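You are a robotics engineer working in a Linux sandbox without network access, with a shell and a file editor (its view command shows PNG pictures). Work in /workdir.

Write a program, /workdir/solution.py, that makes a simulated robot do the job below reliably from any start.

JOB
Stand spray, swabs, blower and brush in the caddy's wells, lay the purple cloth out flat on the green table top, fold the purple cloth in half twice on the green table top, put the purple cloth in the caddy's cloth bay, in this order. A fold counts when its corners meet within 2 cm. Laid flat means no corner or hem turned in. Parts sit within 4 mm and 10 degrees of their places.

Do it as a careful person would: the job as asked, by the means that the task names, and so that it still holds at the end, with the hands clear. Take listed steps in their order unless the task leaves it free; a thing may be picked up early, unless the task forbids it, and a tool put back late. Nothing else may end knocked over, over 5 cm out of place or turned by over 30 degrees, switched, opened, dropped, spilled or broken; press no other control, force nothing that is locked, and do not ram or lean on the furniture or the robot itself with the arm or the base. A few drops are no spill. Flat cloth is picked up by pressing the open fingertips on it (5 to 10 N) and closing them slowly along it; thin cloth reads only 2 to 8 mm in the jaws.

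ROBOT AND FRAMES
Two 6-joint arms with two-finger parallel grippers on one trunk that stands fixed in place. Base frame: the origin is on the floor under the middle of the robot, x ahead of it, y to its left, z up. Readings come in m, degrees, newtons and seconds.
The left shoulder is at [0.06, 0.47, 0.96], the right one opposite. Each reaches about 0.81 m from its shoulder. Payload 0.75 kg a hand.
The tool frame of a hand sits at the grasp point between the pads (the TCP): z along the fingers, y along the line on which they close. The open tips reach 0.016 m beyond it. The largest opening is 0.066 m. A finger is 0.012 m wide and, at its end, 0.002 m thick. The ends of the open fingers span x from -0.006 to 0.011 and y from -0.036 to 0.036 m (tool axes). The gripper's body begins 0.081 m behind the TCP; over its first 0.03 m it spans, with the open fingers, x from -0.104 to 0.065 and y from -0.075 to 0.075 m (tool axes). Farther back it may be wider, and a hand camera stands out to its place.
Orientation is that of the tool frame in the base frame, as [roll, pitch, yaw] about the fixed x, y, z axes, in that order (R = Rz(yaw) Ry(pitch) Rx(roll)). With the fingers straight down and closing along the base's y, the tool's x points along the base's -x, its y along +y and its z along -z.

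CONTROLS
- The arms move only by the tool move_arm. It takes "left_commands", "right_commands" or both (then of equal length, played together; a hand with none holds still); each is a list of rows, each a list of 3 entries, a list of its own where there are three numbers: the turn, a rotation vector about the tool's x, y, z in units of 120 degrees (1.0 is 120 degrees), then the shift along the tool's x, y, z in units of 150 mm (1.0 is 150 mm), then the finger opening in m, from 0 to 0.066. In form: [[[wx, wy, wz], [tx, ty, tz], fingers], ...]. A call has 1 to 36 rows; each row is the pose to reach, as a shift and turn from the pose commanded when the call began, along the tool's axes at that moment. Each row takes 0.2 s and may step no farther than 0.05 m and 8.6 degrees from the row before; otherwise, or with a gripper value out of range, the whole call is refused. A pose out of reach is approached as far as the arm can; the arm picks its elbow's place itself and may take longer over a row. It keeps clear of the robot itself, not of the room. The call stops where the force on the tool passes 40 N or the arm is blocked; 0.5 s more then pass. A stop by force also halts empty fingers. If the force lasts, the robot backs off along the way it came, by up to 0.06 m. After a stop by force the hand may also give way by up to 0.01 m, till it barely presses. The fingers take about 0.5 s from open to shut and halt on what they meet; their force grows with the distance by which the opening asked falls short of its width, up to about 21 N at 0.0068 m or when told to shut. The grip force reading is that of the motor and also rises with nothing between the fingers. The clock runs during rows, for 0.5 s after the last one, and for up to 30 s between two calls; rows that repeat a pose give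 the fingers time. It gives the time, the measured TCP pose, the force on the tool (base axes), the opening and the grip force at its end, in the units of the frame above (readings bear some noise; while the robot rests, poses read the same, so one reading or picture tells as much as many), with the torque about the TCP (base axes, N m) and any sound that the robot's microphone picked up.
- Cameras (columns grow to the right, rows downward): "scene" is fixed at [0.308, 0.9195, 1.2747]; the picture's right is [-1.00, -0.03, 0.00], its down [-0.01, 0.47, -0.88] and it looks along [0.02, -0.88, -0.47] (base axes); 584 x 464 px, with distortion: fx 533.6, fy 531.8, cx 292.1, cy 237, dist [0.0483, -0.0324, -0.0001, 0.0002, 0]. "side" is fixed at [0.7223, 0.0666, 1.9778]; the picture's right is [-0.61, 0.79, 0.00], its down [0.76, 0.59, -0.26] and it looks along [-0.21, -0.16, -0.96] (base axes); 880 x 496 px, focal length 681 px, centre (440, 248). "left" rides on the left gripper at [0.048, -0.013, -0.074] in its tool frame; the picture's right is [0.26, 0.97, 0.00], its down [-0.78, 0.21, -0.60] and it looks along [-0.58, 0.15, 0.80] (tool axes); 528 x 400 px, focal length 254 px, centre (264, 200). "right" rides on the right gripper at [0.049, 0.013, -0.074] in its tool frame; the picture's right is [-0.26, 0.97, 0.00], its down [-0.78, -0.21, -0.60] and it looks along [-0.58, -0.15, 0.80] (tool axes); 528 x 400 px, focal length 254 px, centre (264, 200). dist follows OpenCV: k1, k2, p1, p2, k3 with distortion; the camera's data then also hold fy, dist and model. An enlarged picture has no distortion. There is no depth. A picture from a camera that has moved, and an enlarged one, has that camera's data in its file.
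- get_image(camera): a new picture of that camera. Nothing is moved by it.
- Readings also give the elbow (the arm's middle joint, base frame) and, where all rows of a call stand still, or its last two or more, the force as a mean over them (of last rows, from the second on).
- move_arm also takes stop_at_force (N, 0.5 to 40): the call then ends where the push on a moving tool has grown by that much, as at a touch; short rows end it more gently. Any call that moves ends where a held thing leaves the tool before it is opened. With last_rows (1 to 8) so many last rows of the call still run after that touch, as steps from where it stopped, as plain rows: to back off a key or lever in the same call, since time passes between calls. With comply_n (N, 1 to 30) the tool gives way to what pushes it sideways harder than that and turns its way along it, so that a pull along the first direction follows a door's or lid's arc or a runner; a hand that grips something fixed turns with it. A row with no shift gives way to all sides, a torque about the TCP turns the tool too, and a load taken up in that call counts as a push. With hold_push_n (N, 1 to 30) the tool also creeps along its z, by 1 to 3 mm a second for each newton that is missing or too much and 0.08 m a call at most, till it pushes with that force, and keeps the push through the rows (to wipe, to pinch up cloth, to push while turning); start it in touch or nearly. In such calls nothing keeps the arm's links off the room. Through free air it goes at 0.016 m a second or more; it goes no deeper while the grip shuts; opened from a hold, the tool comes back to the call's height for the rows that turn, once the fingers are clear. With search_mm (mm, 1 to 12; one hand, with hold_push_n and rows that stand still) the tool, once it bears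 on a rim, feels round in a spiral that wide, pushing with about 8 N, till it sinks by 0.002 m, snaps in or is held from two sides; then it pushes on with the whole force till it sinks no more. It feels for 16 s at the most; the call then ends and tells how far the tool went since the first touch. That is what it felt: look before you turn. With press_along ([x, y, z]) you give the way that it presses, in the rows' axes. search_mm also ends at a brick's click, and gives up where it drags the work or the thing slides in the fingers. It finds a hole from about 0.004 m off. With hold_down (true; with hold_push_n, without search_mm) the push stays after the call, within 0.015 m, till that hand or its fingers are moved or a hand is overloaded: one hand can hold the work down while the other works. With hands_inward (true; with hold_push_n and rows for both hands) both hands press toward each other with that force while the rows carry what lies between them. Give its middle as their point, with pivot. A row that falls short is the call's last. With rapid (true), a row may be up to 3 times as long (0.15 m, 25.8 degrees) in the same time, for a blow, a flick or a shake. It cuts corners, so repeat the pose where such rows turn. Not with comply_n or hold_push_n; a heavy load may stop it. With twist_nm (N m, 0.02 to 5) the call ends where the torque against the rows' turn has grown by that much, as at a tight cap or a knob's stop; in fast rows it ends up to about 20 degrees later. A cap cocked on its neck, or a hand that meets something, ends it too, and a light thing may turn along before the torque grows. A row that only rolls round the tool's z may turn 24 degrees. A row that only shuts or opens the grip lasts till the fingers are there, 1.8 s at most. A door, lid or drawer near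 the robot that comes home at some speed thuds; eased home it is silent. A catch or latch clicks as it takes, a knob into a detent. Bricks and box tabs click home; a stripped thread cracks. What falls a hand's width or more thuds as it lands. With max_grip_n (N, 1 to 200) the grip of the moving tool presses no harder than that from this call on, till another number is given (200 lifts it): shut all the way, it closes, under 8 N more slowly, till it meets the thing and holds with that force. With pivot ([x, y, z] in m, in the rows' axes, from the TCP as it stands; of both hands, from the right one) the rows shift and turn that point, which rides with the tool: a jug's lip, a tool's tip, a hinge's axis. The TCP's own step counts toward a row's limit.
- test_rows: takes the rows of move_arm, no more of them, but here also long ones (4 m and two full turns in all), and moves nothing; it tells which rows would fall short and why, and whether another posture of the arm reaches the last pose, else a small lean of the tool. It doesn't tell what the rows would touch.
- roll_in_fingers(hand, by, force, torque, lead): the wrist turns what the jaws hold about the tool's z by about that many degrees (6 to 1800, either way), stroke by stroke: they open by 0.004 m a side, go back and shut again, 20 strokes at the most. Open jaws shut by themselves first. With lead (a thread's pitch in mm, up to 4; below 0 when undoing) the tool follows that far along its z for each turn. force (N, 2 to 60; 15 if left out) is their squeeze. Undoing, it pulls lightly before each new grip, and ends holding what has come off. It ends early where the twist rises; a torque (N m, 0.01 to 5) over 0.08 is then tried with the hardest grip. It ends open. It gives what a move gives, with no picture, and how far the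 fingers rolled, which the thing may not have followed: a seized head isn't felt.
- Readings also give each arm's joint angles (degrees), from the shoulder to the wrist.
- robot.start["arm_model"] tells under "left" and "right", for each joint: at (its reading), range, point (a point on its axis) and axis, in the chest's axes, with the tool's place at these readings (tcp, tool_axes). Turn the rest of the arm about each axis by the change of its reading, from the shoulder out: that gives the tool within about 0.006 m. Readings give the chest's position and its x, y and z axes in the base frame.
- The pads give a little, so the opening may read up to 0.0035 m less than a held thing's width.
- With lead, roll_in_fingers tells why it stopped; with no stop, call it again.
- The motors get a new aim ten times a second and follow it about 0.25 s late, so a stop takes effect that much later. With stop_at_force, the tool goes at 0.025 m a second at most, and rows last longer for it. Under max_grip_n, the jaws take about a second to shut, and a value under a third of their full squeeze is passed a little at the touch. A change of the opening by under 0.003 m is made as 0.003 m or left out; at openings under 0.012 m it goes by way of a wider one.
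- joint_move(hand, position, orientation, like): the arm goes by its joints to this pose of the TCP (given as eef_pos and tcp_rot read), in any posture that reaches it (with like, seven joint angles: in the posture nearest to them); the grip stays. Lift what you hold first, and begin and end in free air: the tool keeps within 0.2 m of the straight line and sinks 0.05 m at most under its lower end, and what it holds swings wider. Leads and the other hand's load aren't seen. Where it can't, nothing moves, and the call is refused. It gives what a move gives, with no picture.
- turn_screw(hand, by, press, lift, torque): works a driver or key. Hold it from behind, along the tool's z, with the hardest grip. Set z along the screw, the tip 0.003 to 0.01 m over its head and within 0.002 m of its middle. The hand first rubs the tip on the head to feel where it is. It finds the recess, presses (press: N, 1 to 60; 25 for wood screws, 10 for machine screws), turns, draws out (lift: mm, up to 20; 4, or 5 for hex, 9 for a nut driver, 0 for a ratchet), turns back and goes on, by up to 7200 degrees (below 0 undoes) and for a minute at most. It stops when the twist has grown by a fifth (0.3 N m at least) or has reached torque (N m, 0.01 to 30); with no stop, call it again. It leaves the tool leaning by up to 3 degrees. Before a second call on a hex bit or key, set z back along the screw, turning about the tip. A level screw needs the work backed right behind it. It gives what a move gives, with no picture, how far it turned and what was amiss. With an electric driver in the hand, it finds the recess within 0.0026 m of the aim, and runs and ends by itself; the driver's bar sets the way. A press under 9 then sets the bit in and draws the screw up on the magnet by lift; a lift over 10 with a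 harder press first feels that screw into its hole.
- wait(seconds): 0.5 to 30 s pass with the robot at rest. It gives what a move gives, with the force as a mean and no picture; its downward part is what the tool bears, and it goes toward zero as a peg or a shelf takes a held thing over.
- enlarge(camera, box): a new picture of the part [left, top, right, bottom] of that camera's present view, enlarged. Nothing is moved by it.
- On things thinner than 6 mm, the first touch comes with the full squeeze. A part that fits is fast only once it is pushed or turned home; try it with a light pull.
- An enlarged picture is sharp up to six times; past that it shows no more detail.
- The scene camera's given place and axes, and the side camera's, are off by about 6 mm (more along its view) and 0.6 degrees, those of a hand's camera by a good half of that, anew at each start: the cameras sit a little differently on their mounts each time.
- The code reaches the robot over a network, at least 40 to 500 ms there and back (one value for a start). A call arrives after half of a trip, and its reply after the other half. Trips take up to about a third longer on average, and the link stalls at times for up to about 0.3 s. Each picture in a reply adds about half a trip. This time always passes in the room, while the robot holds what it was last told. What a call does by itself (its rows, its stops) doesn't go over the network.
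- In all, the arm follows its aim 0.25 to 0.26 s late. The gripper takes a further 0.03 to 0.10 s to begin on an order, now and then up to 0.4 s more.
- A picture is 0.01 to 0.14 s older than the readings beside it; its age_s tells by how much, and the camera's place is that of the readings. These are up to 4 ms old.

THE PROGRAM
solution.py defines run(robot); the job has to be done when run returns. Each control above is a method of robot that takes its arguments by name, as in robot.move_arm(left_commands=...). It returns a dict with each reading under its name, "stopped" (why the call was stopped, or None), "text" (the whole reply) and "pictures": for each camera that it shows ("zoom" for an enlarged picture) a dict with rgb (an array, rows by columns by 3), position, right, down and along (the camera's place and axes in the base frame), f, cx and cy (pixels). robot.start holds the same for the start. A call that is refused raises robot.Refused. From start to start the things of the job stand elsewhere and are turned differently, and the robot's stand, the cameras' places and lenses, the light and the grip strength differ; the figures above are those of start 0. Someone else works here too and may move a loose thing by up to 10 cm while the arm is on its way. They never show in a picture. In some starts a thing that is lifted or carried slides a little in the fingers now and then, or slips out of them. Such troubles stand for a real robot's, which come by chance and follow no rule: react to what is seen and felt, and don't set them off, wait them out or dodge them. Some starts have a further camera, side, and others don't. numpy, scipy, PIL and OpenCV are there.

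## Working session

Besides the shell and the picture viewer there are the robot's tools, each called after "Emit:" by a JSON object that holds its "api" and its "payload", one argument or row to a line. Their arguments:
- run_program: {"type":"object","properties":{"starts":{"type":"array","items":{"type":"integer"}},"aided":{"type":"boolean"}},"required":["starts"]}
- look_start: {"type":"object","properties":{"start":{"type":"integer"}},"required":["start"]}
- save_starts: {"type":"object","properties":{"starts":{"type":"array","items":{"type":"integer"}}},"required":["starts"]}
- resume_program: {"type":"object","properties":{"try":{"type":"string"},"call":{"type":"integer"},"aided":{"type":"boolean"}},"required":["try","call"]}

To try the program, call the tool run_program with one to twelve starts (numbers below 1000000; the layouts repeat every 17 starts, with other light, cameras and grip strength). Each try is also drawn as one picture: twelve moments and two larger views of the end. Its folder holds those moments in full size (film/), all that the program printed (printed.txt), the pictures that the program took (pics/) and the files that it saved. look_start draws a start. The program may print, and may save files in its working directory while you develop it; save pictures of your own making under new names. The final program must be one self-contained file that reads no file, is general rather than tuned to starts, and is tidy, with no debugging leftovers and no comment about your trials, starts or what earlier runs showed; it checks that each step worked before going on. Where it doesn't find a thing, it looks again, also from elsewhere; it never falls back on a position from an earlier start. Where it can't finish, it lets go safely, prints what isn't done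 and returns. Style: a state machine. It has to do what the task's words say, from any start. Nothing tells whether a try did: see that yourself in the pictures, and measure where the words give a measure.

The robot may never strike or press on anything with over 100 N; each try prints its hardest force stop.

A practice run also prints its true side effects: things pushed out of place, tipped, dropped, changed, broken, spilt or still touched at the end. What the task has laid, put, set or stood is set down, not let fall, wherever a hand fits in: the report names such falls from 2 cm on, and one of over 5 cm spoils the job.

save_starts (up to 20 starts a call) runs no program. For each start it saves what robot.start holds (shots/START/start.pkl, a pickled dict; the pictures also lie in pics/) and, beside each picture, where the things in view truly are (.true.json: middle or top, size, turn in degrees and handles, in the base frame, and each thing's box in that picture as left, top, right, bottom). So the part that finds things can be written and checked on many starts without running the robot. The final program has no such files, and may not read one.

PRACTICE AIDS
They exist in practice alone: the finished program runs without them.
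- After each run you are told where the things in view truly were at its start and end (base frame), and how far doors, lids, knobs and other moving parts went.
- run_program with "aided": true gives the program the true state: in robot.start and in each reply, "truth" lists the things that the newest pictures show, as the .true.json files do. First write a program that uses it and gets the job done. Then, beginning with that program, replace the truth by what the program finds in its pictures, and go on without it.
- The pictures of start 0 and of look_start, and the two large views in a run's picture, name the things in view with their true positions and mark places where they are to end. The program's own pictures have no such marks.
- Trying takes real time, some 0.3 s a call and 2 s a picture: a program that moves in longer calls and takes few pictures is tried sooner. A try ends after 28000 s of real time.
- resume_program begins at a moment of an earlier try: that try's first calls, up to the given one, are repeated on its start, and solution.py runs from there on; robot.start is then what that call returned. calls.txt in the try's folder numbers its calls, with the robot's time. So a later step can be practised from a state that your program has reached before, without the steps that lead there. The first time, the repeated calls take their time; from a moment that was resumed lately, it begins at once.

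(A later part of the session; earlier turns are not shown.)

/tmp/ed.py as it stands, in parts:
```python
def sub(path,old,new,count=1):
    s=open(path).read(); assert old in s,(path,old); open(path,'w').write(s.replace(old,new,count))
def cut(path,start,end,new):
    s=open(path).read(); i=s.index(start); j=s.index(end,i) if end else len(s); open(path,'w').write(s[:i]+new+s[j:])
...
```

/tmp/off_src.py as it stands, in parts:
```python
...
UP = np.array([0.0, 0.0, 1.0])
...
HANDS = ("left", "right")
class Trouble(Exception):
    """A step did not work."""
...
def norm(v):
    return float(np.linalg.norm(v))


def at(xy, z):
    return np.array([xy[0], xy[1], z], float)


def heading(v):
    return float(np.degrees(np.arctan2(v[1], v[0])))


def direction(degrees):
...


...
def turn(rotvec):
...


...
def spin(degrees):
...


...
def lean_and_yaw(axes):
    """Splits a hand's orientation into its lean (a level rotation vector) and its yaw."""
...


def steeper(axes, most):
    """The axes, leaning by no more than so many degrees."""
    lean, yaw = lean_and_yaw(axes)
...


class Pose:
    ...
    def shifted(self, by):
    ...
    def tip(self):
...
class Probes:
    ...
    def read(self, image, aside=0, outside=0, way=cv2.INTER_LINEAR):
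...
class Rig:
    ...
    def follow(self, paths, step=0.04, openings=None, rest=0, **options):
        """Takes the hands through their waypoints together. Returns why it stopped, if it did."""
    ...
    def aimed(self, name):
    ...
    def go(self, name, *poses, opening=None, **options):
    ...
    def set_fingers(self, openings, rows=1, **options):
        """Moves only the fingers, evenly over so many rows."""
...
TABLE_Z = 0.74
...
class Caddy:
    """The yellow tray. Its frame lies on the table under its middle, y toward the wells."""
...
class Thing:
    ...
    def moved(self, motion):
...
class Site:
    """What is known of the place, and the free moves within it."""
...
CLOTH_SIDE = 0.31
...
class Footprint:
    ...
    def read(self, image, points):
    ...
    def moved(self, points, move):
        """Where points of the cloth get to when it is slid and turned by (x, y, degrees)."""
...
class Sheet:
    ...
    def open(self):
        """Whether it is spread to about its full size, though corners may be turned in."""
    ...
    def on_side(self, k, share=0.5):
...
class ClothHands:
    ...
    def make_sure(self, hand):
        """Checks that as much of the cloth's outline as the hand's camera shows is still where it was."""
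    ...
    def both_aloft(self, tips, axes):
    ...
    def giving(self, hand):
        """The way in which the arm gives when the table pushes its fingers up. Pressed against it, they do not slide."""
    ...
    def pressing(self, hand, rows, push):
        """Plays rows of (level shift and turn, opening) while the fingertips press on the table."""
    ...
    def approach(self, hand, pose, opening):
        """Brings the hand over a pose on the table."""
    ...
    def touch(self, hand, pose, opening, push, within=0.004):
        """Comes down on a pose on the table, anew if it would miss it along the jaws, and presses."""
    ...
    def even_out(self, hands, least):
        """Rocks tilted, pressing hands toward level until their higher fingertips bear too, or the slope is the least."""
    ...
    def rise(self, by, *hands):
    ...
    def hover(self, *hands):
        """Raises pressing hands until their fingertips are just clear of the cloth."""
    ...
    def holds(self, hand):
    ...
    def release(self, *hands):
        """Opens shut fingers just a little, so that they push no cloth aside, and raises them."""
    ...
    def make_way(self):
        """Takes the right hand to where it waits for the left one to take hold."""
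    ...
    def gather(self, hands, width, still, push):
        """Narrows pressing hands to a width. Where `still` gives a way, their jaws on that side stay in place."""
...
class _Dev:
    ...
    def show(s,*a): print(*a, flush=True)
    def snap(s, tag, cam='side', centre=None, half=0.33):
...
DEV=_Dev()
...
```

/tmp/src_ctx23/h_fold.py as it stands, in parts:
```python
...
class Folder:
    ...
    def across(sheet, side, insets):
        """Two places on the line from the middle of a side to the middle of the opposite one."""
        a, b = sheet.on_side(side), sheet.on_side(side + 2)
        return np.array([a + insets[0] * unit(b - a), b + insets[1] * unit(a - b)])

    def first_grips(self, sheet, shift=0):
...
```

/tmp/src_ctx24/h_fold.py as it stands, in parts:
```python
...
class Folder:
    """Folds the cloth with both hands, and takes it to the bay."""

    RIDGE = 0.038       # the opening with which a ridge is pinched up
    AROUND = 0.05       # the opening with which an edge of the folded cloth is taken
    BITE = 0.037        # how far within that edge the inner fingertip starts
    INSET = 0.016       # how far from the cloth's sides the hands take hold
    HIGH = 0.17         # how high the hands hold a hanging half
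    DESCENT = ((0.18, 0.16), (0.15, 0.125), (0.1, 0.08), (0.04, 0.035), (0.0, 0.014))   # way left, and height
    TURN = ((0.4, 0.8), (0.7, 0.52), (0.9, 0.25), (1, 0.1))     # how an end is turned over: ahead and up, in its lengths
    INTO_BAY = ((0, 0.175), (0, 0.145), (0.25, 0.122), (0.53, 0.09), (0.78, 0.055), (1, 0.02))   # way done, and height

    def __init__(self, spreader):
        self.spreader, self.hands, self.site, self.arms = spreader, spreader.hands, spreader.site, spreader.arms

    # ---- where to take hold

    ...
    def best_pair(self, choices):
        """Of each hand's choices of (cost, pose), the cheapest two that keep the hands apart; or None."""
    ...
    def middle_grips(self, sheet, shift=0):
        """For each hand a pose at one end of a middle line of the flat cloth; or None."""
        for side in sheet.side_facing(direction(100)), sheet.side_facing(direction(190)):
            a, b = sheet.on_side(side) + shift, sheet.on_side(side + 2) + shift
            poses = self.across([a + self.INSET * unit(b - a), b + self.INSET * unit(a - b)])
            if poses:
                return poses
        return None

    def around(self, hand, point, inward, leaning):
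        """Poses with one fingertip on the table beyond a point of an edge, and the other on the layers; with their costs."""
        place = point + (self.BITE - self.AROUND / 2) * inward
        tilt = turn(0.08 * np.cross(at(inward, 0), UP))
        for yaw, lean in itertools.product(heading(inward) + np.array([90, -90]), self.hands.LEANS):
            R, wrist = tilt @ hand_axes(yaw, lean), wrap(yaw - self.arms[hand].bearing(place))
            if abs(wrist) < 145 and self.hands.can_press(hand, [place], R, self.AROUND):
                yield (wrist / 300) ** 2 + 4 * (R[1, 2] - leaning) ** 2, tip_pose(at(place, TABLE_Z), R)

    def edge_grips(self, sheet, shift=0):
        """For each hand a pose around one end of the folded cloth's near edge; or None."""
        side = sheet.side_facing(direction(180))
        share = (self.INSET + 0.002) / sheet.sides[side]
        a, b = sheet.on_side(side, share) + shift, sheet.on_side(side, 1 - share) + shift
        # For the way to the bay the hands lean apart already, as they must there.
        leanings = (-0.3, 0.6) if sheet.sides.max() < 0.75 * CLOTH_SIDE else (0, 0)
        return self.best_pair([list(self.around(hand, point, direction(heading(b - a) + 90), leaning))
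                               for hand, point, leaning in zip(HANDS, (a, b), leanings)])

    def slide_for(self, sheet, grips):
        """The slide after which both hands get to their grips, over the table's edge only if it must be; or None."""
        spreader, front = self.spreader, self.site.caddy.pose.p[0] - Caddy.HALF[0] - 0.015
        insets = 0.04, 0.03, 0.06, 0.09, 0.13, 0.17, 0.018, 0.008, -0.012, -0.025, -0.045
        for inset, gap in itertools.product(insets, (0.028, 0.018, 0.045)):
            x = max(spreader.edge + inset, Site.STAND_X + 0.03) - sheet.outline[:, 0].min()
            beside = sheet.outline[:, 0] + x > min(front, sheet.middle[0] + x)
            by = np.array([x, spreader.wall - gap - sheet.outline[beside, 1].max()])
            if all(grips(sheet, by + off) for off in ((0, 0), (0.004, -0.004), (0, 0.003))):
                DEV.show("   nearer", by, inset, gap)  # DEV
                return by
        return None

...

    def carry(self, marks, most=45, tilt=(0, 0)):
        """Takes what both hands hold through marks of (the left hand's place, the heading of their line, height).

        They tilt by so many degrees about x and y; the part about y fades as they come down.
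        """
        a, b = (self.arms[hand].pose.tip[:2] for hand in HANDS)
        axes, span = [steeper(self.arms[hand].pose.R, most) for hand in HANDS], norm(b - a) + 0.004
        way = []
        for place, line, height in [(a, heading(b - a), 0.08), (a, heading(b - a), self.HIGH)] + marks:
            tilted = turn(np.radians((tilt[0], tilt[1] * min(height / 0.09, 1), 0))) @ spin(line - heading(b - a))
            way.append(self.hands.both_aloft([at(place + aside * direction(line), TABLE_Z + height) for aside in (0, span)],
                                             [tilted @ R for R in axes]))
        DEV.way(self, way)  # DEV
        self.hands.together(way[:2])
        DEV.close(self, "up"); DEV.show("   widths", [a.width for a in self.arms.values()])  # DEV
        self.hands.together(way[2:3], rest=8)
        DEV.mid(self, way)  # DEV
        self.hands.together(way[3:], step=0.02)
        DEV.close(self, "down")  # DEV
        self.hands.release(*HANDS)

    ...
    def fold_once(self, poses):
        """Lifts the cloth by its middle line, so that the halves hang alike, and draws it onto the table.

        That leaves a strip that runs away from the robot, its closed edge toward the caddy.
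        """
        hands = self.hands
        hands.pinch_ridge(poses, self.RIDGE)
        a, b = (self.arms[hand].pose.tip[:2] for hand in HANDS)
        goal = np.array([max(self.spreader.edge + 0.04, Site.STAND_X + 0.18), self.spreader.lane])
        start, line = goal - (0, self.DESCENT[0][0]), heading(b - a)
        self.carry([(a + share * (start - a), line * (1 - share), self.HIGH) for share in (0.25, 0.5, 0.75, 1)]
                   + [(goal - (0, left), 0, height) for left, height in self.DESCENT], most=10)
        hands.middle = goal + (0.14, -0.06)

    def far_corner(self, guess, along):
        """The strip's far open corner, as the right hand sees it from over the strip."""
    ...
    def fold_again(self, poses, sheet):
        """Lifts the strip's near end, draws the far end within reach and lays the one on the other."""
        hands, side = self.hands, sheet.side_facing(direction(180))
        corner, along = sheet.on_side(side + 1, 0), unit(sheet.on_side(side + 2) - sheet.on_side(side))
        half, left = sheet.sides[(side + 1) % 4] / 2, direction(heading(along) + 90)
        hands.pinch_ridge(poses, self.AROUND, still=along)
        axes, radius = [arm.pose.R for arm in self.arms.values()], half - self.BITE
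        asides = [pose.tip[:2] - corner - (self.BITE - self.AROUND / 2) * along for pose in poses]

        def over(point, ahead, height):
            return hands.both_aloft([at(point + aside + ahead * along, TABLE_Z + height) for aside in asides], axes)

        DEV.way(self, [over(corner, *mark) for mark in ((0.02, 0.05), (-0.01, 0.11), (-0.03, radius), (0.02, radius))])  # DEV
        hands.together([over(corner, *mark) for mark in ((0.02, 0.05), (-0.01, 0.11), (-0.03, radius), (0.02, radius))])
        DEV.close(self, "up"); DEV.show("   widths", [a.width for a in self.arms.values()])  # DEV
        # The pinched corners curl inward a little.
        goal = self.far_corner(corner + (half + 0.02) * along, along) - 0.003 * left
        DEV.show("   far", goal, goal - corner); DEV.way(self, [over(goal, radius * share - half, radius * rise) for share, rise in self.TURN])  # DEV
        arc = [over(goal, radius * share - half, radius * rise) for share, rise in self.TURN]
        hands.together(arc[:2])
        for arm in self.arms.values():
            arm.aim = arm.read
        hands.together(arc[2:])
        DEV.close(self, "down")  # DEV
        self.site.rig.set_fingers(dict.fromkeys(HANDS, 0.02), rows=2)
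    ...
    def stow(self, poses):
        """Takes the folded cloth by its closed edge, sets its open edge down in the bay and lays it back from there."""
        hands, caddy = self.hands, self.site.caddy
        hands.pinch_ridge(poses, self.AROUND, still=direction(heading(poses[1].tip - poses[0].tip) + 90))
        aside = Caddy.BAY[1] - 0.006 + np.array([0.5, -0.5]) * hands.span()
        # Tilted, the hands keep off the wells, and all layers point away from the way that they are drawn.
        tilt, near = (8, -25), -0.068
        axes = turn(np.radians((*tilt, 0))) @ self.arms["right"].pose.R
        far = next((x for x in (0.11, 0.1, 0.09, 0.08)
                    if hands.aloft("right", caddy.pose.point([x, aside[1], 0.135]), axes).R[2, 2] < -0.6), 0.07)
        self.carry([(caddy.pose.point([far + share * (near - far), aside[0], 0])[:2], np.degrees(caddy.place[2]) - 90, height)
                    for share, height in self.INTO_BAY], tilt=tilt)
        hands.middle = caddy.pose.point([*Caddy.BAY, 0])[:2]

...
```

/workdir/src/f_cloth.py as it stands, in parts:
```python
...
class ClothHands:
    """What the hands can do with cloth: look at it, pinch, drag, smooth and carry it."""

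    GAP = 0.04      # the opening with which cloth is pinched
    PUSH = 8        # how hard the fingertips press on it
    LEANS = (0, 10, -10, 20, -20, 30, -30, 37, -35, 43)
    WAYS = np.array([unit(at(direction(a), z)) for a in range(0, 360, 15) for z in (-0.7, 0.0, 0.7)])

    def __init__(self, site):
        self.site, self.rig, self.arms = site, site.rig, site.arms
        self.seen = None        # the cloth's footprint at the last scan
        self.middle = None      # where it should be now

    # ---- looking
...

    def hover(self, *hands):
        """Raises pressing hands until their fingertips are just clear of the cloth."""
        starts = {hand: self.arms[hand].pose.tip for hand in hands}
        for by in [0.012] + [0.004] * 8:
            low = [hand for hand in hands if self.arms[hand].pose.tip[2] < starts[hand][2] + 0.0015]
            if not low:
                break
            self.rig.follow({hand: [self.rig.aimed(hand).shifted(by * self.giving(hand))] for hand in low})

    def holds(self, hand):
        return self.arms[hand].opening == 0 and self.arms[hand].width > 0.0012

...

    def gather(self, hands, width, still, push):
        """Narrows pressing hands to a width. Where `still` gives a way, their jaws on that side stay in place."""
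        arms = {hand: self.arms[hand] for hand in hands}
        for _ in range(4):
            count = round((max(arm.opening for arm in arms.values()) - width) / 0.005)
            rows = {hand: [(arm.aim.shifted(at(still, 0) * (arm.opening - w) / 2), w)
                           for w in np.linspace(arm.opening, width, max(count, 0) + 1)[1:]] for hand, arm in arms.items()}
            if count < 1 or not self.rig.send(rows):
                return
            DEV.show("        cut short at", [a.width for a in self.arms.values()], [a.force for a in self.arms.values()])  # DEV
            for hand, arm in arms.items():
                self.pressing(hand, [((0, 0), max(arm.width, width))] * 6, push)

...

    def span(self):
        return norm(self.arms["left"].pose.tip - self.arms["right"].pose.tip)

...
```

```bash
cd /workdir; sed -n '/^class Rig/,$p' src/a_core.py; sed -n '40,250p' src/g_spread.py
```

```text
class Rig:
    """Moves the hands and takes pictures, in true coordinates."""

    def __init__(self, robot):
        self.robot, self.start = robot, robot.start
        self.arms = {name: Arm(name, robot.start) for name in HANDS}
        self.reply = robot.start

    def note(self, reply):
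        self.reply = reply
        for arm in self.arms.values():
            arm.note(reply)
        return reply

    def send(self, rows, **options):
        """One call. rows: for each hand a list of (pose as read, finger opening). Returns why it stopped, if it did."""
        commands = {}
        for name, line in rows.items():
            aim = self.arms[name].aim
            commands[name + "_commands"] = [
                [(np.degrees(rotvec_of(aim.R.T @ pose.R)) / 120).tolist(), (aim.local(pose.p) / 0.15).tolist(),
                 float(np.clip(opening, 0, OPEN))] for pose, opening in line]
        try:
            reply = self.note(self.robot.move_arm(**commands, **options))
        except self.robot.Refused as refusal:
            raise Trouble(f"a move was refused ({refusal})")
        stopped = reply["stopped"]
        for name, line in rows.items():
            arm = self.arms[name]
            arm.aim, arm.opening = line[-1]
            arm.pressed |= "hold_push_n" in options
            if not stopped and not arm.pressed and norm(arm.read.p - arm.aim.p) > 0.045:
                stopped = f"the {name} hand fell short"
                DEV.show("   !! short", arm.read.p, arm.aim.p, reply["text"][:300])  # DEV
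        for name in rows if stopped else ():
            self.arms[name].aim = self.arms[name].read
        return stopped

    def follow(self, paths, step=0.04, openings=None, rest=0, **options):
        """Takes the hands through their waypoints together. Returns why it stopped, if it did."""
        pace = 3 if options.get("rapid") else 1
        here = {name: self.aimed(name) for name in paths}
        seeds = {name: self.arms[name].q for name in paths}
        marks = [{name: self.arms[name].aim for name in paths}]
        for leg in zip(*paths.values()):
            goals = dict(zip(paths, leg))
            count = max(self.arms[n].steps_needed(here[n], goals[n], step, 7.5 * pace) for n in paths)
            for i in range(1, count + 1):
                for name in paths:
                    arm = self.arms[name]
                    seeds[name] = arm.solve(arm.between(here[name], goals[name], i / count), seeds[name])
                    if seeds[name] is None or abs(seeds[name][5]) > arm.limits[5, 1]:
                        raise Trouble(f"the {name} hand's way leads out of its reach")
                poses = {name: self.arms[name].chain(seeds[name])[2] for name in paths}
                marks += self.short_steps(marks[-1], poses, pace)
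            here = goals
        marks = marks[1:] + marks[-1:] * rest
        for first in range(0, len(marks), 36):
            stopped = self.send({name: [(mark[name], (openings or {}).get(name, self.arms[name].opening))
                                        for mark in marks[first:first + 36]] for name in paths}, **options)
            if stopped:
                return stopped
        for arm in map(self.arms.get, paths):
            if arm.pressed:
                arm.aim, arm.pressed = arm.read, False
        return None

    @staticmethod
    def short_steps(a, b, pace):
        """Rows from the poses a to the poses b, none longer than a row may be."""
        turns = {name: rotvec_of(b[name].R @ a[name].R.T) for name in a}
        count = 1 + int(max(max(norm(b[n].p - a[n].p) / 0.049, norm(turns[n]) / 0.148) for n in a) / pace)
        return [{name: Pose(a[name].p + share * (b[name].p - a[name].p), turn(share * turns[name]) @ a[name].R)
                 for name in a} for share in np.arange(1, count + 1) / count]

    def unwind(self, name, pose):
        """Goes by the joints to a pose in free air, in the arm's usual posture."""
        arm = self.arms[name]
        q = arm.solve(pose)
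        read, like = arm.chain(q)[2], np.zeros(7)
        like[arm.moving] = np.degrees(q)
        with contextlib.suppress(self.robot.Refused):
            self.note(self.robot.joint_move(hand=name, position=read.p.tolist(), like=like.tolist(),
                                            orientation=Rotation.from_matrix(read.R).as_euler("xyz", True).tolist()))
        arm.aim, arm.pressed = arm.read, False

    def aimed(self, name):
        arm = self.arms[name]
        return arm.correction(arm.q) @ arm.aim

    def go(self, name, *poses, opening=None, **options):
        return self.follow({name: poses}, openings=None if opening is None else {name: opening}, **options)

    def settle(self, name, pose, within=0.002, tries=3):
        """Corrects the hand until it rests at the pose."""
        arm = self.arms[name]
        for _ in range(tries):
            if norm(arm.pose.tip - pose.tip) < within and norm(rotvec_of(arm.pose.R.T @ pose.R)) < 0.012:
                break
            arm.aim = arm.read
            self.go(name, pose)

    def set_fingers(self, openings, rows=1, **options):
        """Moves only the fingers, evenly over so many rows."""
        lines = {}
        for name, opening in openings.items():
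            arm = self.arms[name]
            lines[name] = [(arm.aim, w) for w in np.linspace(arm.opening, opening, rows + 1)[1:]]
        return self.send(lines, **options)

    def look(self, camera, box=None):
        if box is None:
            view = View(self.robot.get_image(camera=camera)["pictures"][camera])
        else:
            view = View(self.robot.enlarge(camera=camera, box=[int(v) for v in box])["pictures"]["zoom"])
        if camera in self.arms:
            arm = self.arms[camera]
            view.arm, view.q, view.read, view.width = arm, arm.q, view.pose, arm.width
            view.pose = arm.camera(arm.q, view.read)
            view.hand = view.pose @ (arm.mount @ Pose(arm.errors[10:13], turn(arm.errors[13:16]))).inverse()
        return view
        pairs = [(cloth.extreme(a, 0.03), cloth.extreme(b, 0.03)) for a, b in ways]
        if cloth.area < 0.3 * CLOTH_SIDE ** 2:
            left, right = cloth.extreme(80, 0.06), cloth.extreme(-110, 0.075)
            far = cloth.between(left, right)
            pairs = [(far, right), (left, far)][::1 if far.quality > 0.1 else -1] + [(left, right)] + pairs
        pairs = [(left, right) for left, right in pairs if 0.1 < norm(left.tip - right.tip) < 1.08 * CLOTH_SIDE]
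        return sorted(pairs, key=lambda pair: sum(norm(pair[0].tip - a) + norm(pair[1].tip - b) < 0.04 for a, b in self.tried))

    def plan_pinches(self, left, right):
        """For each hand a pose to take its corner in, and how it turns to bring the hem in line; or None.

        The jaws close along the hem, so that the hem stays straight between the hands.
        """
        line, choices = unit(right.tip - left.tip), []
        for hand, corner, aside in zip(HANDS, (left, right), (0.0, 0.24)):
            hem = max((side * hem for hem in corner.hems for side in (-1, 1)), key=lambda hem: hem @ line)
            way, arm, yaws = heading(hem if corner.quality > 0.3 else line), self.arms[hand], []
            by = wrap(-90 - way)
            for side, off in itertools.product((90, -90), (0, -15, 15, -30, 30)):
                first = wrap(way + side + off - arm.bearing(corner.tip))
                last = first + arm.bearing(corner.tip) + by - arm.bearing((self.edge + 0.2, self.lane - aside))
                if abs(first) < 158 and abs(last) < 150:
                    yaws.append(((off / 25) ** 2 + (first / 250) ** 2 + (last / 100) ** 2, way + side + off))
            choices.append([(cost, pose, by) for cost, pose in itertools.islice(self.hands.pinches(hand, corner, yaws), 16)])
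            if not choices[-1]:
                return None
        pairs = sorted(itertools.product(*choices), key=lambda pair: pair[0][0] + pair[1][0])
        return next(((a[1:], b[1:]) for a, b in pairs[:120] if self.hands.apart(a[1].shifted(0.04 * UP), b[1])), None)

    def shift_for(self, cloth, corners):
        """A slide and turn that keep the cloth on the free table and let the hands take two corners; or None."""
        steps, front = np.arange(-0.4, 0.4, 0.02), self.site.caddy.pose.p[0] - Caddy.HALF[0]
        moves = []
        for angle in (0, -15, 15, -30, 30):
            shifts = np.array(list(itertools.product(steps, steps, [angle])))
            points = cloth.moved(cloth.outline[::10], (0, 0, angle)) + shifts[:, None, :2]
            moves += list(shifts[(points[..., 0].min(1) > max(self.edge, Site.STAND_X + 0.03) + 0.006)
                                 & ((points - (front, self.wall)).min(2).max(1) < -0.015)])

        def moved(move):
            return [Corner(cloth.moved(corner.tip, move), direction(heading(corner.inward) + move[2]), corner.quality)
                    for corner in corners]

        def strain(move):
            reaches = [norm(corner.tip - arm.shoulder[:2]) for corner, arm in zip(moved(move), self.arms.values())]
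            return (0.05 * norm(move[:2]) + (move[2] / 200) ** 2
                    + 10 * norm(np.maximum(np.subtract(reaches, (0.59, 0.66)), 0)) ** 2)

        def works(move):
            return self.plan_pinches(*moved(move))

        first = next(filter(works, sorted(moves, key=strain)[:16]), None)
        if first is None:
            return None
        move = np.mean([move for move in moves if norm(move - first) < 0.03 and works(move)], axis=0)
        return move if norm(move) > 0.012 else None

    def shift(self, cloth, move):
        """Slides and turns the whole cloth, by a spot from which it trails along like that."""
        DEV.show("   shift", move)  # DEV
        self.shifts += 1
        way = unit(move[:2])
        ahead = 0.55 * ((cloth.outline - cloth.middle) @ way).max()
        aside = np.clip(0.14 * cloth.area * np.radians(move[2]) / max(norm(move[:2]), 0.01), -0.09, 0.09)
        spot = cloth.inside(cloth.middle + ahead * way + aside * direction(heading(way) - 90), 0.03)
        self.hands.drag(spot, cloth.moved(spot, move) - spot, move[2])

    def hang(self, corners, plan):
        """Lifts the cloth by two corners and stretches it. Returns the hands' axes and their distance."""
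        hands = self.hands
        hands.make_way()
        for hand, corner, (pose, _) in zip(HANDS, corners, plan):
            hands.pinch(hand, pose, corner.inward)
        a, b = (self.arms[hand].pose.tip[:2] for hand in HANDS)
        goal, by, way = np.array([self.edge + 0.1, self.lane - 0.02]), wrap(-90 - heading(b - a)), []
        for share, height in ((0.05, 0.1), (0.3, 0.2), (0.65, 0.29), (1, 0.34)):
            tip = at(a + share * (goal - a), TABLE_Z + height)
            line = at(direction(heading(b - a) + share * by), 0) * min(norm(b - a), 0.21)
            axes = [spin(share * own) @ steeper(pose.R, 45 - 25 * share) for pose, own in plan]
            way.append(hands.both_aloft((tip, tip + line), axes))
        hands.together(way)
        return axes, hands.stretch() - 0.004

    def lay(self, axes, span, overturned):
        """Draws the hanging cloth onto the table, away from the robot; the table's edge opens what is curled under."""
        hands, edge, brink = self.hands, self.edge, self.brink
        if brink < edge:
            way, far = [(brink, 0.34), (brink, 0.2), (brink, 0.06), (edge + 0.02, 0.04), (edge + 0.1, 0.03)], edge + 0.325
        else:
            way = [(brink + x, height) for x, height in ((0, 0.34), (0, 0.3), (0.05, 0.22), (0.13, 0.13), (0.22, 0.05))]
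            far = brink + 0.315

        def places(x):
            return [np.array([x, self.wall - 0.03 - hands.GAP - aside]) for aside in (0, span)]

        for x in np.arange(far, way[-1][0], -0.012):
            level = [hands.level_like(hand, [place, place + (0, 0.025 * side)], R)
                     for hand, place, R, side in zip(HANDS, places(x), axes, (1, -1))]
            if all(R is not None for R in level):
                end = [tip_pose(at(place, TABLE_Z + 0.012), R) for place, R in zip(places(x), level)]
                if hands.apart(*end):
                    break
        else:
            x, overturned = way[-1][0] + 0.04, True
            end = hands.both_aloft([at(place, TABLE_Z + 0.016) for place in places(x)], axes)
        DEV.snap("hang", "scene")  # DEV
        self.hanging = True
        hands.together([hands.both_aloft([at(place, TABLE_Z + height) for place in places(mark)], axes)
                        for mark, height in way] + [[pose.shifted(0.012 * UP) for pose in end], end])
        self.hanging = False
        DEV.snap("laid"); DEV.show("   laid", overturned, "short %.3f" % (far - x), "t", DEV.time)  # DEV
        hands.middle = np.mean(places(x - 0.1), 0)
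        for hand, outward in () if overturned else (("right", direction(-90)), ("left", direction(90))):
            hands.unpinch(hand, outward)
        DEV.snap("unpinched")  # DEV
        hands.release("right")
        self.draw_on(places(x - 0.008), np.array([far - x, 0]))

    def draw_on(self, places, rest):
        """Takes the left hand off the hem between two places; if it was too short, the right draws the cloth on."""
        hands, pose = self.hands, None
        for share in (0.5, 0.65, 0.8, 1) if norm(rest) > 0.01 else ():
            place = places[0] + share * (places[1] - places[0])
            poses = (tip_pose(at(place, TABLE_Z), R) for yaw in (0, 15, 30, 50)
                     for R in hands.levels("right", [place, place + rest], yaw))
            pose = next((pose for pose in poses if all(hands.apart(self.arms["left"].pose.shifted(a * UP), pose.shifted(b * UP))
                                                       for a, b in ((0, 0), (0, 0.1), (0.06, 0)))), None)
            if pose:
                hands.touch("right", pose, hands.GAP, 3)
                break
        hands.release("left")
        if pose:
            hands.slide("right", rest)
            hands.middle = hands.middle + rest

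    def open_out(self, cloth):
        """One step toward an open cloth: slides it within reach, or hangs and lays it."""
        over = self.edge + 0.004 - cloth.outline[:, 0].min()
        if over > 0 and self.shifts < 5:
            hangs = np.ptp(cloth.outline[cloth.outline[:, 0] < self.edge + 0.004, 1])
            self.shift(cloth, np.array([min(over + 0.03 + 0.3 * hangs, 0.12), 0, 0]))
            return
        pairs = self.choose_pairs(cloth)
        for may_shift in self.shifts < 3, self.shifts < 6:
            for left, right in pairs:
                plan = self.plan_pinches(left, right)
                DEV.show("   pair", DEV.which(self.site, left), DEV.which(self.site, right), plan is not None)  # DEV
                if plan:
                    self.tried.append((left.tip, right.tip))
                    self.shifts, self.doubled = 0, False
                    overturned = (cloth.middle - left.tip) @ direction(heading(right.tip - left.tip) + 90) > 0
                    axes, span = self.hang((left, right), plan)
                    if span > CLOTH_SIDE - 0.025:   # these are opposite corners: it would only be laid doubled
                        self.put_down()
                    else:
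                        self.lay(axes, span, overturned)
                    self.tried, self.smoothed = [], []
                    return
                by = self.shift_for(cloth, (left, right)) if may_shift else None
                if by is not None:
                    self.shift(cloth, by)
                    return
        self.shifts = 0
        self.shift(cloth, at(np.array([self.edge + 0.17, self.lane - 0.15]) - cloth.middle, -20))

    def rough_corners(self, sheet):
        """The corners that are turned in, and that smoothing has not yet failed to help."""
        rough = []
        for k, tip in enumerate(sheet.corners if sheet.open else []):
            before = [lack for way, lack in self.smoothed if way @ unit(tip - sheet.middle) > 0.8]
            helped = not before or len(before) < 3 and sheet.lacks[k] < before[-1] - 0.004
            if helped and sheet.lacks[k] > Sheet.ROUND:
                rough.append(k)
        return rough

    def smooth(self, cloth, sheet):
        """Sweeps the rough corners outward, from behind where their tips lie if they are turned in."""
        done, corners = False, self.rough_corners(sheet)
        for k in corners:
            out, first = unit(sheet.corners[k] - sheet.middle), max(2 * sheet.lacks[k] + 0.018, 0.045)
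            if self.hands.smooth(sheet.corners[k] - first * out, out):
                DEV.show("   smoothed", k, "%.3f" % first)  # DEV
                if first > 0.062:
                    self.hands.smooth(sheet.corners[k] - 0.048 * out, out)
                self.smoothed.append((out, sheet.lacks[k]))
                done = True
        if not done and sheet.outline[:, 1].max() > self.wall - 0.09:
            self.shift(cloth, np.array([0, self.wall - 0.11 - sheet.outline[:, 1].max(), 0]))
        elif not done:
            self.smoothed += [(unit(sheet.corners[k] - sheet.middle), 0.0) for k in corners]

    def put_down(self):
        """Lets go of the cloth, wherever the hands are; a hand that holds it aloft first lays it on the table."""
        hands, hanging, self.hanging = self.hands, self.hanging, False
        aloft = [hand for hand, arm in self.arms.items() if hands.holds(hand) and (hanging or arm.pose.tip[2] > TABLE_Z + 0.06)]
        for hand, arm in self.arms.items():
            arm.aim = arm.read
            if hand not in aloft[-1:] and (arm.opening < 0.02 or arm.pose.tip[2] < TABLE_Z + 0.1):
                hands.release(hand)
        if hands.span() < 0.3:
            hands.part()
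        for hand in aloft[-1:]:
            arm, y = self.arms[hand], self.lane - (0.03 if hand == "left" else 0.15)
            start = self.edge + 0.08
            end = np.clip(arm.shoulder[0] + np.sqrt(max(0.69 ** 2 - (arm.shoulder[1] - y) ** 2, 0)), start, start + 0.14)
            self.site.use(hand)
            self.site.move(hand, hands.aloft(hand, at(arm.pose.tip, TABLE_Z + 0.34), steeper(arm.pose.R, 10)),
                           *[hands.aloft(hand, at((x, y), TABLE_Z + height), hand_axes(arm.bearing((x, y))))
                             for x, height in ((start, 0.34), (0.4 * start + 0.6 * end, 0.12), (end, 0.025))])
            hands.release(hand)
            hands.middle = np.array([(start + end) / 2, y])
```

```bash
cd /workdir; cat > /tmp/e24.py <<'E'
exec(open('/tmp/ed.py').read())
cut(f,'    def gather(self','    def span(self','''    def gather(self, hands, width):
        """Narrows pressing hands to a width, and presses anew whenever that is cut short."""
        for _ in range(4):
            rows = round((max(self.arms[hand].opening for hand in hands) - width) / 0.005)
            if rows < 1 or not self.rig.set_fingers(dict.fromkeys(hands, width), rows):
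                return
            DEV.show("        cut short at", [a.width for a in self.arms.values()], [a.force for a in self.arms.values()])  # DEV
            for hand in hands:
                self.pressing(hand, [((0, 0), max(self.arms[hand].width, width))] * 6, self.PUSH)

    def shut(self, hands):
        for width, rows in ((0.007, 3), (0.003, 1), (0.0, 1)):
            self.rig.set_fingers(dict.fromkeys(hands, width), rows)
        DEV.moved(self, "shut"); DEV.snap("ridge")  # DEV

    def raise_ridge(self, poses, gap, layers):
        """Presses hands on their poses, gathers the cloth, eases off and shuts them."""
        for hand, pose in poses.items():
            self.touch(hand, pose, gap, self.PUSH, within=0.0015)
        self.even_out(poses, self.SLOPES[layers])
        DEV.show("   ridge", *[(((self.arms[h].pose.tip - p.tip) * 1e3).round(1), "yaw %.0f lean %.0f slope %.3f" % (lean_and_yaw(p.R)[1], np.degrees(norm(lean_and_yaw(p.R)[0])), self.arms[h].pose.R[2, 1]), self.arms[h].force) for h, p in poses.items()]); DEV.moved(self, None)  # DEV
        self.gather(poses, 0.015)
        DEV.moved(self, "gathered")  # DEV
        # Of two open hems, the lower would slip out under fingertips that are clear of the table.
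        self.ease(poses, [0.008] if layers == 2 else [0.012] + [0.004] * 8)
        DEV.show("        eased", *[(((self.arms[h].pose.tip - p.tip) * 1e3).round(1), self.arms[h].force) for h, p in poses.items()])  # DEV
        self.shut(poses)

    def badly_held(self, layers):
        """The hands that have lost a layer, or in which the cloth has wedged crosswise instead of folding.

        Of folded cloth the left hand has the end at which the layers are joined, and any hold will do there.
        """
        if layers > 1:
            return [] if 0.00185 < self.arms["right"].width < self.WEDGED else ["right"]
        return [hand for hand in HANDS if self.arms[hand].width > self.WEDGED]

    def pinch_ridge(self, poses, gap, layers):
        """Both hands pinch at once, which raises a straight ridge between them."""
        self.make_way()
        self.approach("left", poses[0], gap)
        self.make_sure("left")
        poses = dict(zip(HANDS, poses))
        self.raise_ridge(poses, gap, layers)
        bad = self.badly_held(layers)
        if len(bad) == 1 and self.arms[bad[0]].width > self.WEDGED:     # lifted by the other hand, the ridge sharpens
            DEV.show("   !! wedged 1", bad)  # DEV
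            other = HANDS[bad[0] == "left"]
            self.rig.set_fingers({bad[0]: 0.017}, rows=2)
            self.rig.go(other, self.rig.aimed(other).shifted(0.012 * UP), step=0.006)
            self.shut(bad)
            bad = self.badly_held(layers)
        if bad:     # another bite makes it fold elsewhere: a wider one in the middle, a shorter one at an edge
            DEV.show("   !! wedged 2", bad)  # DEV
            self.release(*bad)
            shift, wider = (0.007, 0.014) if layers == 1 else (-0.005, 0.0)
            jaws = {hand: poses[hand].R[:, 1] * np.sign(poses[hand].R[2, 1]) for hand in bad}
            self.raise_ridge({hand: poses[hand].shifted(at(shift * jaws[hand], 0)) for hand in bad}, gap + wider, layers)
        self.rise(0.02, *HANDS)
        if self.badly_held(layers) or not all(map(self.holds, HANDS)):
            raise Trouble("a hand got no proper hold of the cloth")

''')
cut(f,'    def hover(self','    def holds(self','''    def ease(self, hands, steps):
        """Raises pressing hands by these steps, or until their fingertips are just clear of the cloth."""
        starts = {hand: self.arms[hand].pose.tip for hand in hands}
        for by in steps:
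            low = [hand for hand in hands if self.arms[hand].pose.tip[2] < starts[hand][2] + 0.0015]
            if not low:
                break
            self.rig.follow({hand: [self.rig.aimed(hand).shifted(by * self.giving(hand))] for hand in low})

''')
sub(f,'''    LEANS = (0,''','''    WEDGED = 0.0055     # shut fingers that stay wider than this have met cloth that stands crosswise
    SLOPES = {1: -0.015, 2: 0.047, 4: 0.077}    # by layers: the least slope between the fingertips that pinch a ridge
    LEANS = (0,''')
sub(f,'''    GAP = 0.04      # the''','''    GAP = 0.04          # the''')
sub(f,'''    PUSH = 8        # how''','''    PUSH = 8            # how''')
sub(h,'''    BITE = 0.037  ''','''    BITE = 0.039  ''')
cut(h,'    DESCENT = ','    def __init__','''    LANE = -0.045       # the y beyond which the right hand would have to lean far to lay a fold
    # How a hanging half is laid, as way left and height. It is drawn along early, so that both hems trail alike.
    DESCENT = ((1, 0.16), (0.87, 0.135), (0.56, 0.12), (0.25, 0.08), (0.06, 0.035), (0, 0.014))
    TURN = ((0.4, 0.8), (0.7, 0.52), (0.9, 0.25), (1, 0.1))     # how an end is turned over: ahead and up, in its lengths
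    # The way into the bay, as the caddy's x and height. Nothing is drawn along, so that the corners stay where they land.
    INTO_BAY = ((0.055, 0.2), (0.057, 0.11), (0.03, 0.09), (-0.002, 0.065), (-0.025, 0.04), (-0.038, 0.022))

''')
sub(h,'''            a, b = sheet.on_side(side) + shift, sheet.on_side(side + 2) + shift
''','''            a, b = sheet.on_side(side), sheet.on_side(side + 2)
            a, b = np.array([a, b]) + shift + 0.003 * direction(heading(b - a) - 90)    # the fingers land a little beyond
''')
sub(h,'def around(self, hand, point, inward, leaning):','def around(self, hand, point, inward, layers):')
sub(h,'''        tilt = turn(0.08 * np.cross(at(inward, 0), UP))
''','''        tilt = turn((self.hands.SLOPES[layers] + 0.03) * np.cross(at(inward, 0), UP))
        # For the way to the bay the hands lean apart already, as they must there.
        leaning = {"left": -0.3, "right": 0.6}[hand] if layers == 4 else 0
''')
cut(h,'''        # For the way to the bay the hands lean apart already, as they must there.
        leanings =''','    def slide_for','''        layers = 4 if sheet.sides.max() < 0.75 * CLOTH_SIDE else 2
        return self.best_pair([list(self.around(hand, point, direction(heading(b - a) + 90), layers))
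                               for hand, point in zip(HANDS, (a, b))])

''')
cut(h,'    def carry(self','        DEV.way(self, way)','''    def carry(self, marks, most=45, roll=0):
        """Takes what both hands hold through marks of (the left hand's place, the heading of their line, height).

        They lean by `most` degrees at the most, unless they must, and roll by so many about x.
        """
        a, b = (self.arms[hand].pose.tip[:2] for hand in HANDS)
        axes, span = [steeper(self.arms[hand].pose.R, most) for hand in HANDS], norm(b - a) + 0.004
        way = []
        for place, line, height in [(a, heading(b - a), 0.08), (a, heading(b - a), self.HIGH)] + marks:
            turned = turn(np.radians((roll, 0, 0))) @ spin(line - heading(b - a))
            way.append(self.hands.both_aloft([at(place + aside * direction(line), TABLE_Z + height) for aside in (0, span)],
                                             [turned @ R for R in axes]))
''')
cut(h,'        hands.pinch_ridge(poses, self.RIDGE)','        hands.middle = goal + (0.14','''        hands.pinch_ridge(poses, self.RIDGE, layers=1)
        a, b = (self.arms[hand].pose.tip[:2] for hand in HANDS)
        goal = np.array([max(self.spreader.edge + 0.038, Site.STAND_X + 0.165), min(self.spreader.lane, self.LANE)])
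        start, line = np.array([goal[0], max(goal[1] - 0.2, -0.25)]), heading(b - a)
        self.carry([(a + share * (start - a), line * (1 - share), self.HIGH) for share in (0.25, 0.5, 0.75, 1)]
                   + [(goal + left * (start - goal), 0, height) for left, height in self.DESCENT], most=10)
''')
sub(h,'hands.pinch_ridge(poses, self.AROUND, still=along)','hands.pinch_ridge(poses, self.AROUND, layers=2)')
sub(h,'''        # The pinched corners curl inward a little.
        goal = self.far_corner(corner + (half + 0.02) * along, along) - 0.003 * left''','''        # The outline is that of the outermost layer, and the pinched corners curl back a little.
        goal = self.far_corner(corner + (half + 0.02) * along, along) + 0.002 * left + 0.003 * along''')
cut(h,'        hands.pinch_ridge(poses, self.AROUND, still=direction','        hands.middle = caddy.pose.point([*Caddy.BAY','''        hands.pinch_ridge(poses, self.AROUND, layers=4)
        aside, line = Caddy.BAY[1] - 0.004 + hands.span() / 2, np.degrees(caddy.place[2]) - 90
        self.carry([(caddy.pose.point([x, aside, 0])[:2], line, height) for x, height in self.INTO_BAY], roll=ROLL)
''')
E
python /tmp/e24.py; sed -i 's/roll=ROLL/roll=0/' src/h_fold.py; python build.py exp/full.py; ANG='[0]' W=1 python dev/t_fold.py 13 3 0 1 8 6 12 14 2>&1 | grep -v "^   ridge\|level\|eased" | cut -c1-150 | awk '/^-- 1/{n=0;m=1} /^-- 3/{n=0;m=3} {n++; if(m==3&&(n>3||n==1) || m==1&&(n==1||n==7||n>10) || /====/) print}'
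```

```text
built 3115 lines
==== layout 3 0 [ 0.276 -0.644] [ 0.4977  0.1925 -0.001 ]
-- 1
      [ 345 -245  170] y   4 l 57 [ 39 -52]  [ 619 -245  170] y  -1 l  7 [7 2]  
      [345 -95  80] y   0 l 16 [14 -8]  [619 -95  80] y  -1 l 23 [20 13]  
      [345 -57  35] y  -0 l 10 [10 -1]  [619 -57  35] y  -1 l 31 [26 19]  
      [345 -45  14] y  -0 l 10 [10 -1]  [619 -45  14] y  -1 l 35 [30 23]  
   widths [0.0025, 0.0025]
-- 3
      [553 179 200] y -92 l 30 [  4 -30]  [553  65 200] y -88 l 47 [27 43]  
      [555 179 110] y -92 l 30 [  4 -30]  [555  65 110] y -88 l 39 [20 36]  
      [528 179  90] y -92 l 30 [  4 -30]  [528  65  90] y -89 l 35 [16 33]  
      [496 179  65] y -92 l 30 [  4 -30]  [496  66  65] y -90 l 28 [10 27]  
      [473 180  40] y -92 l 30 [  4 -30]  [473  66  40] y -90 l 24 [ 7 23]  
      [460 180  22] y -92 l 30 [  4 -30]  [460  66  22] y -90 l 24 [ 7 23]  
   widths [0.0025, 0.0025]
cpu 1.2
==== layout 0 0 [ 0.328 -0.648] [ 0.5544  0.1884 -0.0004]
-- 1
      [ 373 -245  170] y   5 l 61 [ 45 -56]  [ 648 -245  170] y  -1 l 16 [15  5]  
      [373 -95  80] y   1 l 19 [ 16 -11]  [648 -95  80] y  -1 l 31 [28 17]  
      [373 -57  35] y  -0 l 10 [10  0]  [648 -57  35] y  -1 l 39 [34 24]  
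      [373 -45  14] y  -0 l 10 [10  0]  [648 -45  14] y  -1 l 43 [38 28]  
   widths [0.0025, 0.0025]
-- 3
      [609 176 200] y -92 l 30 [  4 -30]  [609  61 200] y -86 l 58 [41 53]  
      [611 176 110] y -92 l 30 [  4 -30]  [611  61 110] y -86 l 54 [36 49]  
      [584 176  90] y -92 l 30 [  4 -30]  [584  61  90] y -87 l 47 [28 43]  
      [552 176  65] y -92 l 30 [  4 -30]  [552  61  65] y -88 l 39 [20 36]  
      [529 176  40] y -92 l 30 [  4 -30]  [529  61  40] y -89 l 35 [16 33]  
      [516 176  22] y -92 l 30 [  4 -30]  [516  61  22] y -89 l 32 [13 30]  
   widths [0.0025, 0.0025]
cpu 1.2
==== layout 1 0 [ 0.276 -0.694] [0.4899 0.1502 0.0329]
-- 1
      [ 345 -250  170] y   4 l 61 [ 43 -56]  [ 621 -250  170] y  -1 l  8 [8 2]  
      [ 345 -114   80] y   0 l 19 [ 16 -11]  [ 621 -114   80] y  -1 l 20 [17 10]  
      [345 -80  35] y  -0 l 12 [12 -4]  [621 -80  35] y  -1 l 28 [24 16]  
      [345 -69  14] y  -1 l 10 [10 -1]  [621 -69  14] y  -1 l 28 [24 16]  
   widths [0.0025, 0.0025]
-- 3
      [545 140 200] y -91 l 30 [  4 -30]  [549  25 200] y -89 l 34 [23 28]  
      [547 140 110] y -91 l 30 [  4 -30]  [551  25 110] y -89 l 30 [19 25]  
      [520 139  90] y -91 l 30 [  4 -30]  [524  24  90] y -89 l 22 [13 19]  
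      [488 138  65] y -91 l 30 [  4 -30]  [492  23  65] y -89 l 18 [10 16]  
      [465 137  40] y -91 l 30 [  4 -30]  [469  22  40] y -90 l 11 [ 4 10]  
      [452 137  22] y -91 l 30 [  4 -30]  [456  22  22] y -90 l 11 [ 4 10]  
   widths [0.0025, 0.0025]
cpu 1.2
==== layout 8 0 [ 0.32  -0.704] [0.5479 0.1485 0.0417]
-- 1
      [ 388 -206  170] y -20 l 52 [ 36 -47]  [ 643 -310  170] y -23 l 11 [11  2]  
      [ 365 -172  120] y   2 l 38 [ 26 -31]  [ 640 -172  120] y  -1 l 19 [18  8]  
      [ 365 -116   80] y   1 l 23 [ 18 -15]  [ 640 -116   80] y  -1 l 23 [21 12]  
      [365 -82  35] y   0 l 13 [12 -4]  [640 -82  35] y  -1 l 31 [27 18]  
      [365 -72  14] y   0 l 13 [12 -4]  [640 -72  14] y  -1 l 35 [31 21]  
   widths [0.0025, 0.0025]
-- 3
      [603 138 200] y -90 l 30 [  5 -30]  [608  23 200] y -87 l 46 [34 38]  
      [605 138 110] y -90 l 30 [  5 -30]  [610  23 110] y -87 l 42 [31 34]  
      [578 137  90] y -90 l 30 [  5 -30]  [583  22  90] y -88 l 34 [23 28]  
      [546 136  65] y -90 l 30 [  5 -30]  [551  21  65] y -88 l 26 [16 22]  
      [523 135  40] y -90 l 30 [  5 -30]  [528  20  40] y -88 l 23 [13 19]  
      [510 134  22] y -90 l 30 [  5 -30]  [515  20  22] y -88 l 23 [13 19]  
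   widths [0.0025, 0.0025]
cpu 1.8
==== layout 6 0 [ 0.228 -0.698] [0.4535 0.1404 0.0035]
-- 1
      [ 345 -250  170] y   4 l 61 [ 43 -57]  [ 619 -250  170] y  -1 l 12 [11  3]  
      [ 345 -119   80] y   0 l 19 [ 15 -12]  [ 619 -119   80] y  -1 l 19 [17 10]  
      [345 -86  35] y  -1 l 13 [12 -4]  [619 -86  35] y  -1 l 23 [20 13]  
      [345 -76  14] y  -1 l 13 [12 -4]  [619 -76  14] y  -1 l 27 [23 16]  
   widths [0.0025, 0.0025]
-- 3
      [508 128 200] y -93 l 30 [  4 -30]  [509  13 200] y -90 l 27 [16 22]  
      [510 128 110] y -93 l 30 [  4 -30]  [511  13 110] y -91 l 19 [10 16]  
      [483 128  90] y -93 l 30 [  4 -30]  [484  13  90] y -91 l 15 [ 7 13]  
      [451 128  65] y -93 l 30 [  4 -30]  [452  13  65] y -91 l 11 [ 5 10]  
      [428 128  40] y -93 l 30 [  4 -30]  [429  13  40] y -91 l 11 [ 5 10]  
      [415 128  22] y -93 l 30 [  4 -30]  [416  13  22] y -91 l 11 [ 5 10]  
   widths [0.0025, 0.0025]
cpu 1.2
==== layout 12 0 [ 0.228 -0.648] [0.4535 0.1904 0.0035]
-- 1
      [ 345 -245  170] y   4 l 57 [ 40 -53]  [ 618 -245  170] y  -1 l 12 [11  3]  
      [345 -95  80] y  -0 l 16 [14 -8]  [618 -95  80] y  -1 l 23 [20 13]  
      [345 -57  35] y  -1 l 10 [10 -1]  [618 -57  35] y  -1 l 31 [27 19]  
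      [345 -45  14] y  -1 l 10 [10 -1]  [618 -45  14] y  -1 l 35 [30 23]  
   widths [0.0025, 0.0025]
-- 3
      [508 178 200] y -92 l 30 [  4 -30]  [509  64 200] y -90 l 35 [21 30]  
      [510 178 110] y -92 l 30 [  4 -30]  [511  64 110] y -90 l 31 [18 26]  
      [483 178  90] y -92 l 30 [  4 -30]  [484  63  90] y -90 l 23 [12 20]  
      [451 177  65] y -92 l 30 [  4 -30]  [452  63  65] y -90 l 19 [ 9 17]  
      [428 177  40] y -92 l 30 [  4 -30]  [429  63  40] y -90 l 15 [ 7 13]  
      [415 177  22] y -92 l 30 [  4 -30]  [416  63  22] y -90 l 15 [ 7 13]  
   widths [0.0025, 0.0025]
cpu 1.2
==== layout 14 0 [ 0.178 -0.648] [0.4035 0.1904 0.0035]
-- 1
      [ 345 -245  170] y   4 l 57 [ 40 -53]  [ 618 -245  170] y  -1 l 28 [26 10]  
      [345 -95  80] y  -0 l 16 [14 -8]  [618 -95  80] y  -1 l 31 [27 18]  
      [345 -57  35] y  -1 l 10 [10 -1]  [618 -57  35] y  -1 l 31 [27 19]  
      [345 -45  14] y  -1 l 10 [10 -1]  [618 -45  14] y  -1 l 35 [30 23]  
   widths [0.0025, 0.0025]
-- 3
      [458 178 200] y -92 l 30 [  4 -30]  [459  64 200] y -90 l 27 [15 23]  
      [460 178 110] y -92 l 30 [  4 -30]  [461  64 110] y -90 l 23 [12 20]  
      [433 178  90] y -92 l 30 [  4 -30]  [434  63  90] y -90 l 15 [ 7 13]  
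      [401 177  65] y -92 l 30 [  4 -30]  [402  63  65] y -90 l 11 [ 4 10]  
      [378 177  40] y -92 l 30 [  4 -30]  [379  63  40] y -90 l 11 [ 4 10]  
      [365 177  22] y -91 l 32 [  1 -32]  [366  63  22] y -91 l 16 [ 5 15]  
   widths [0.0025, 0.0025]
cpu 1.2
```

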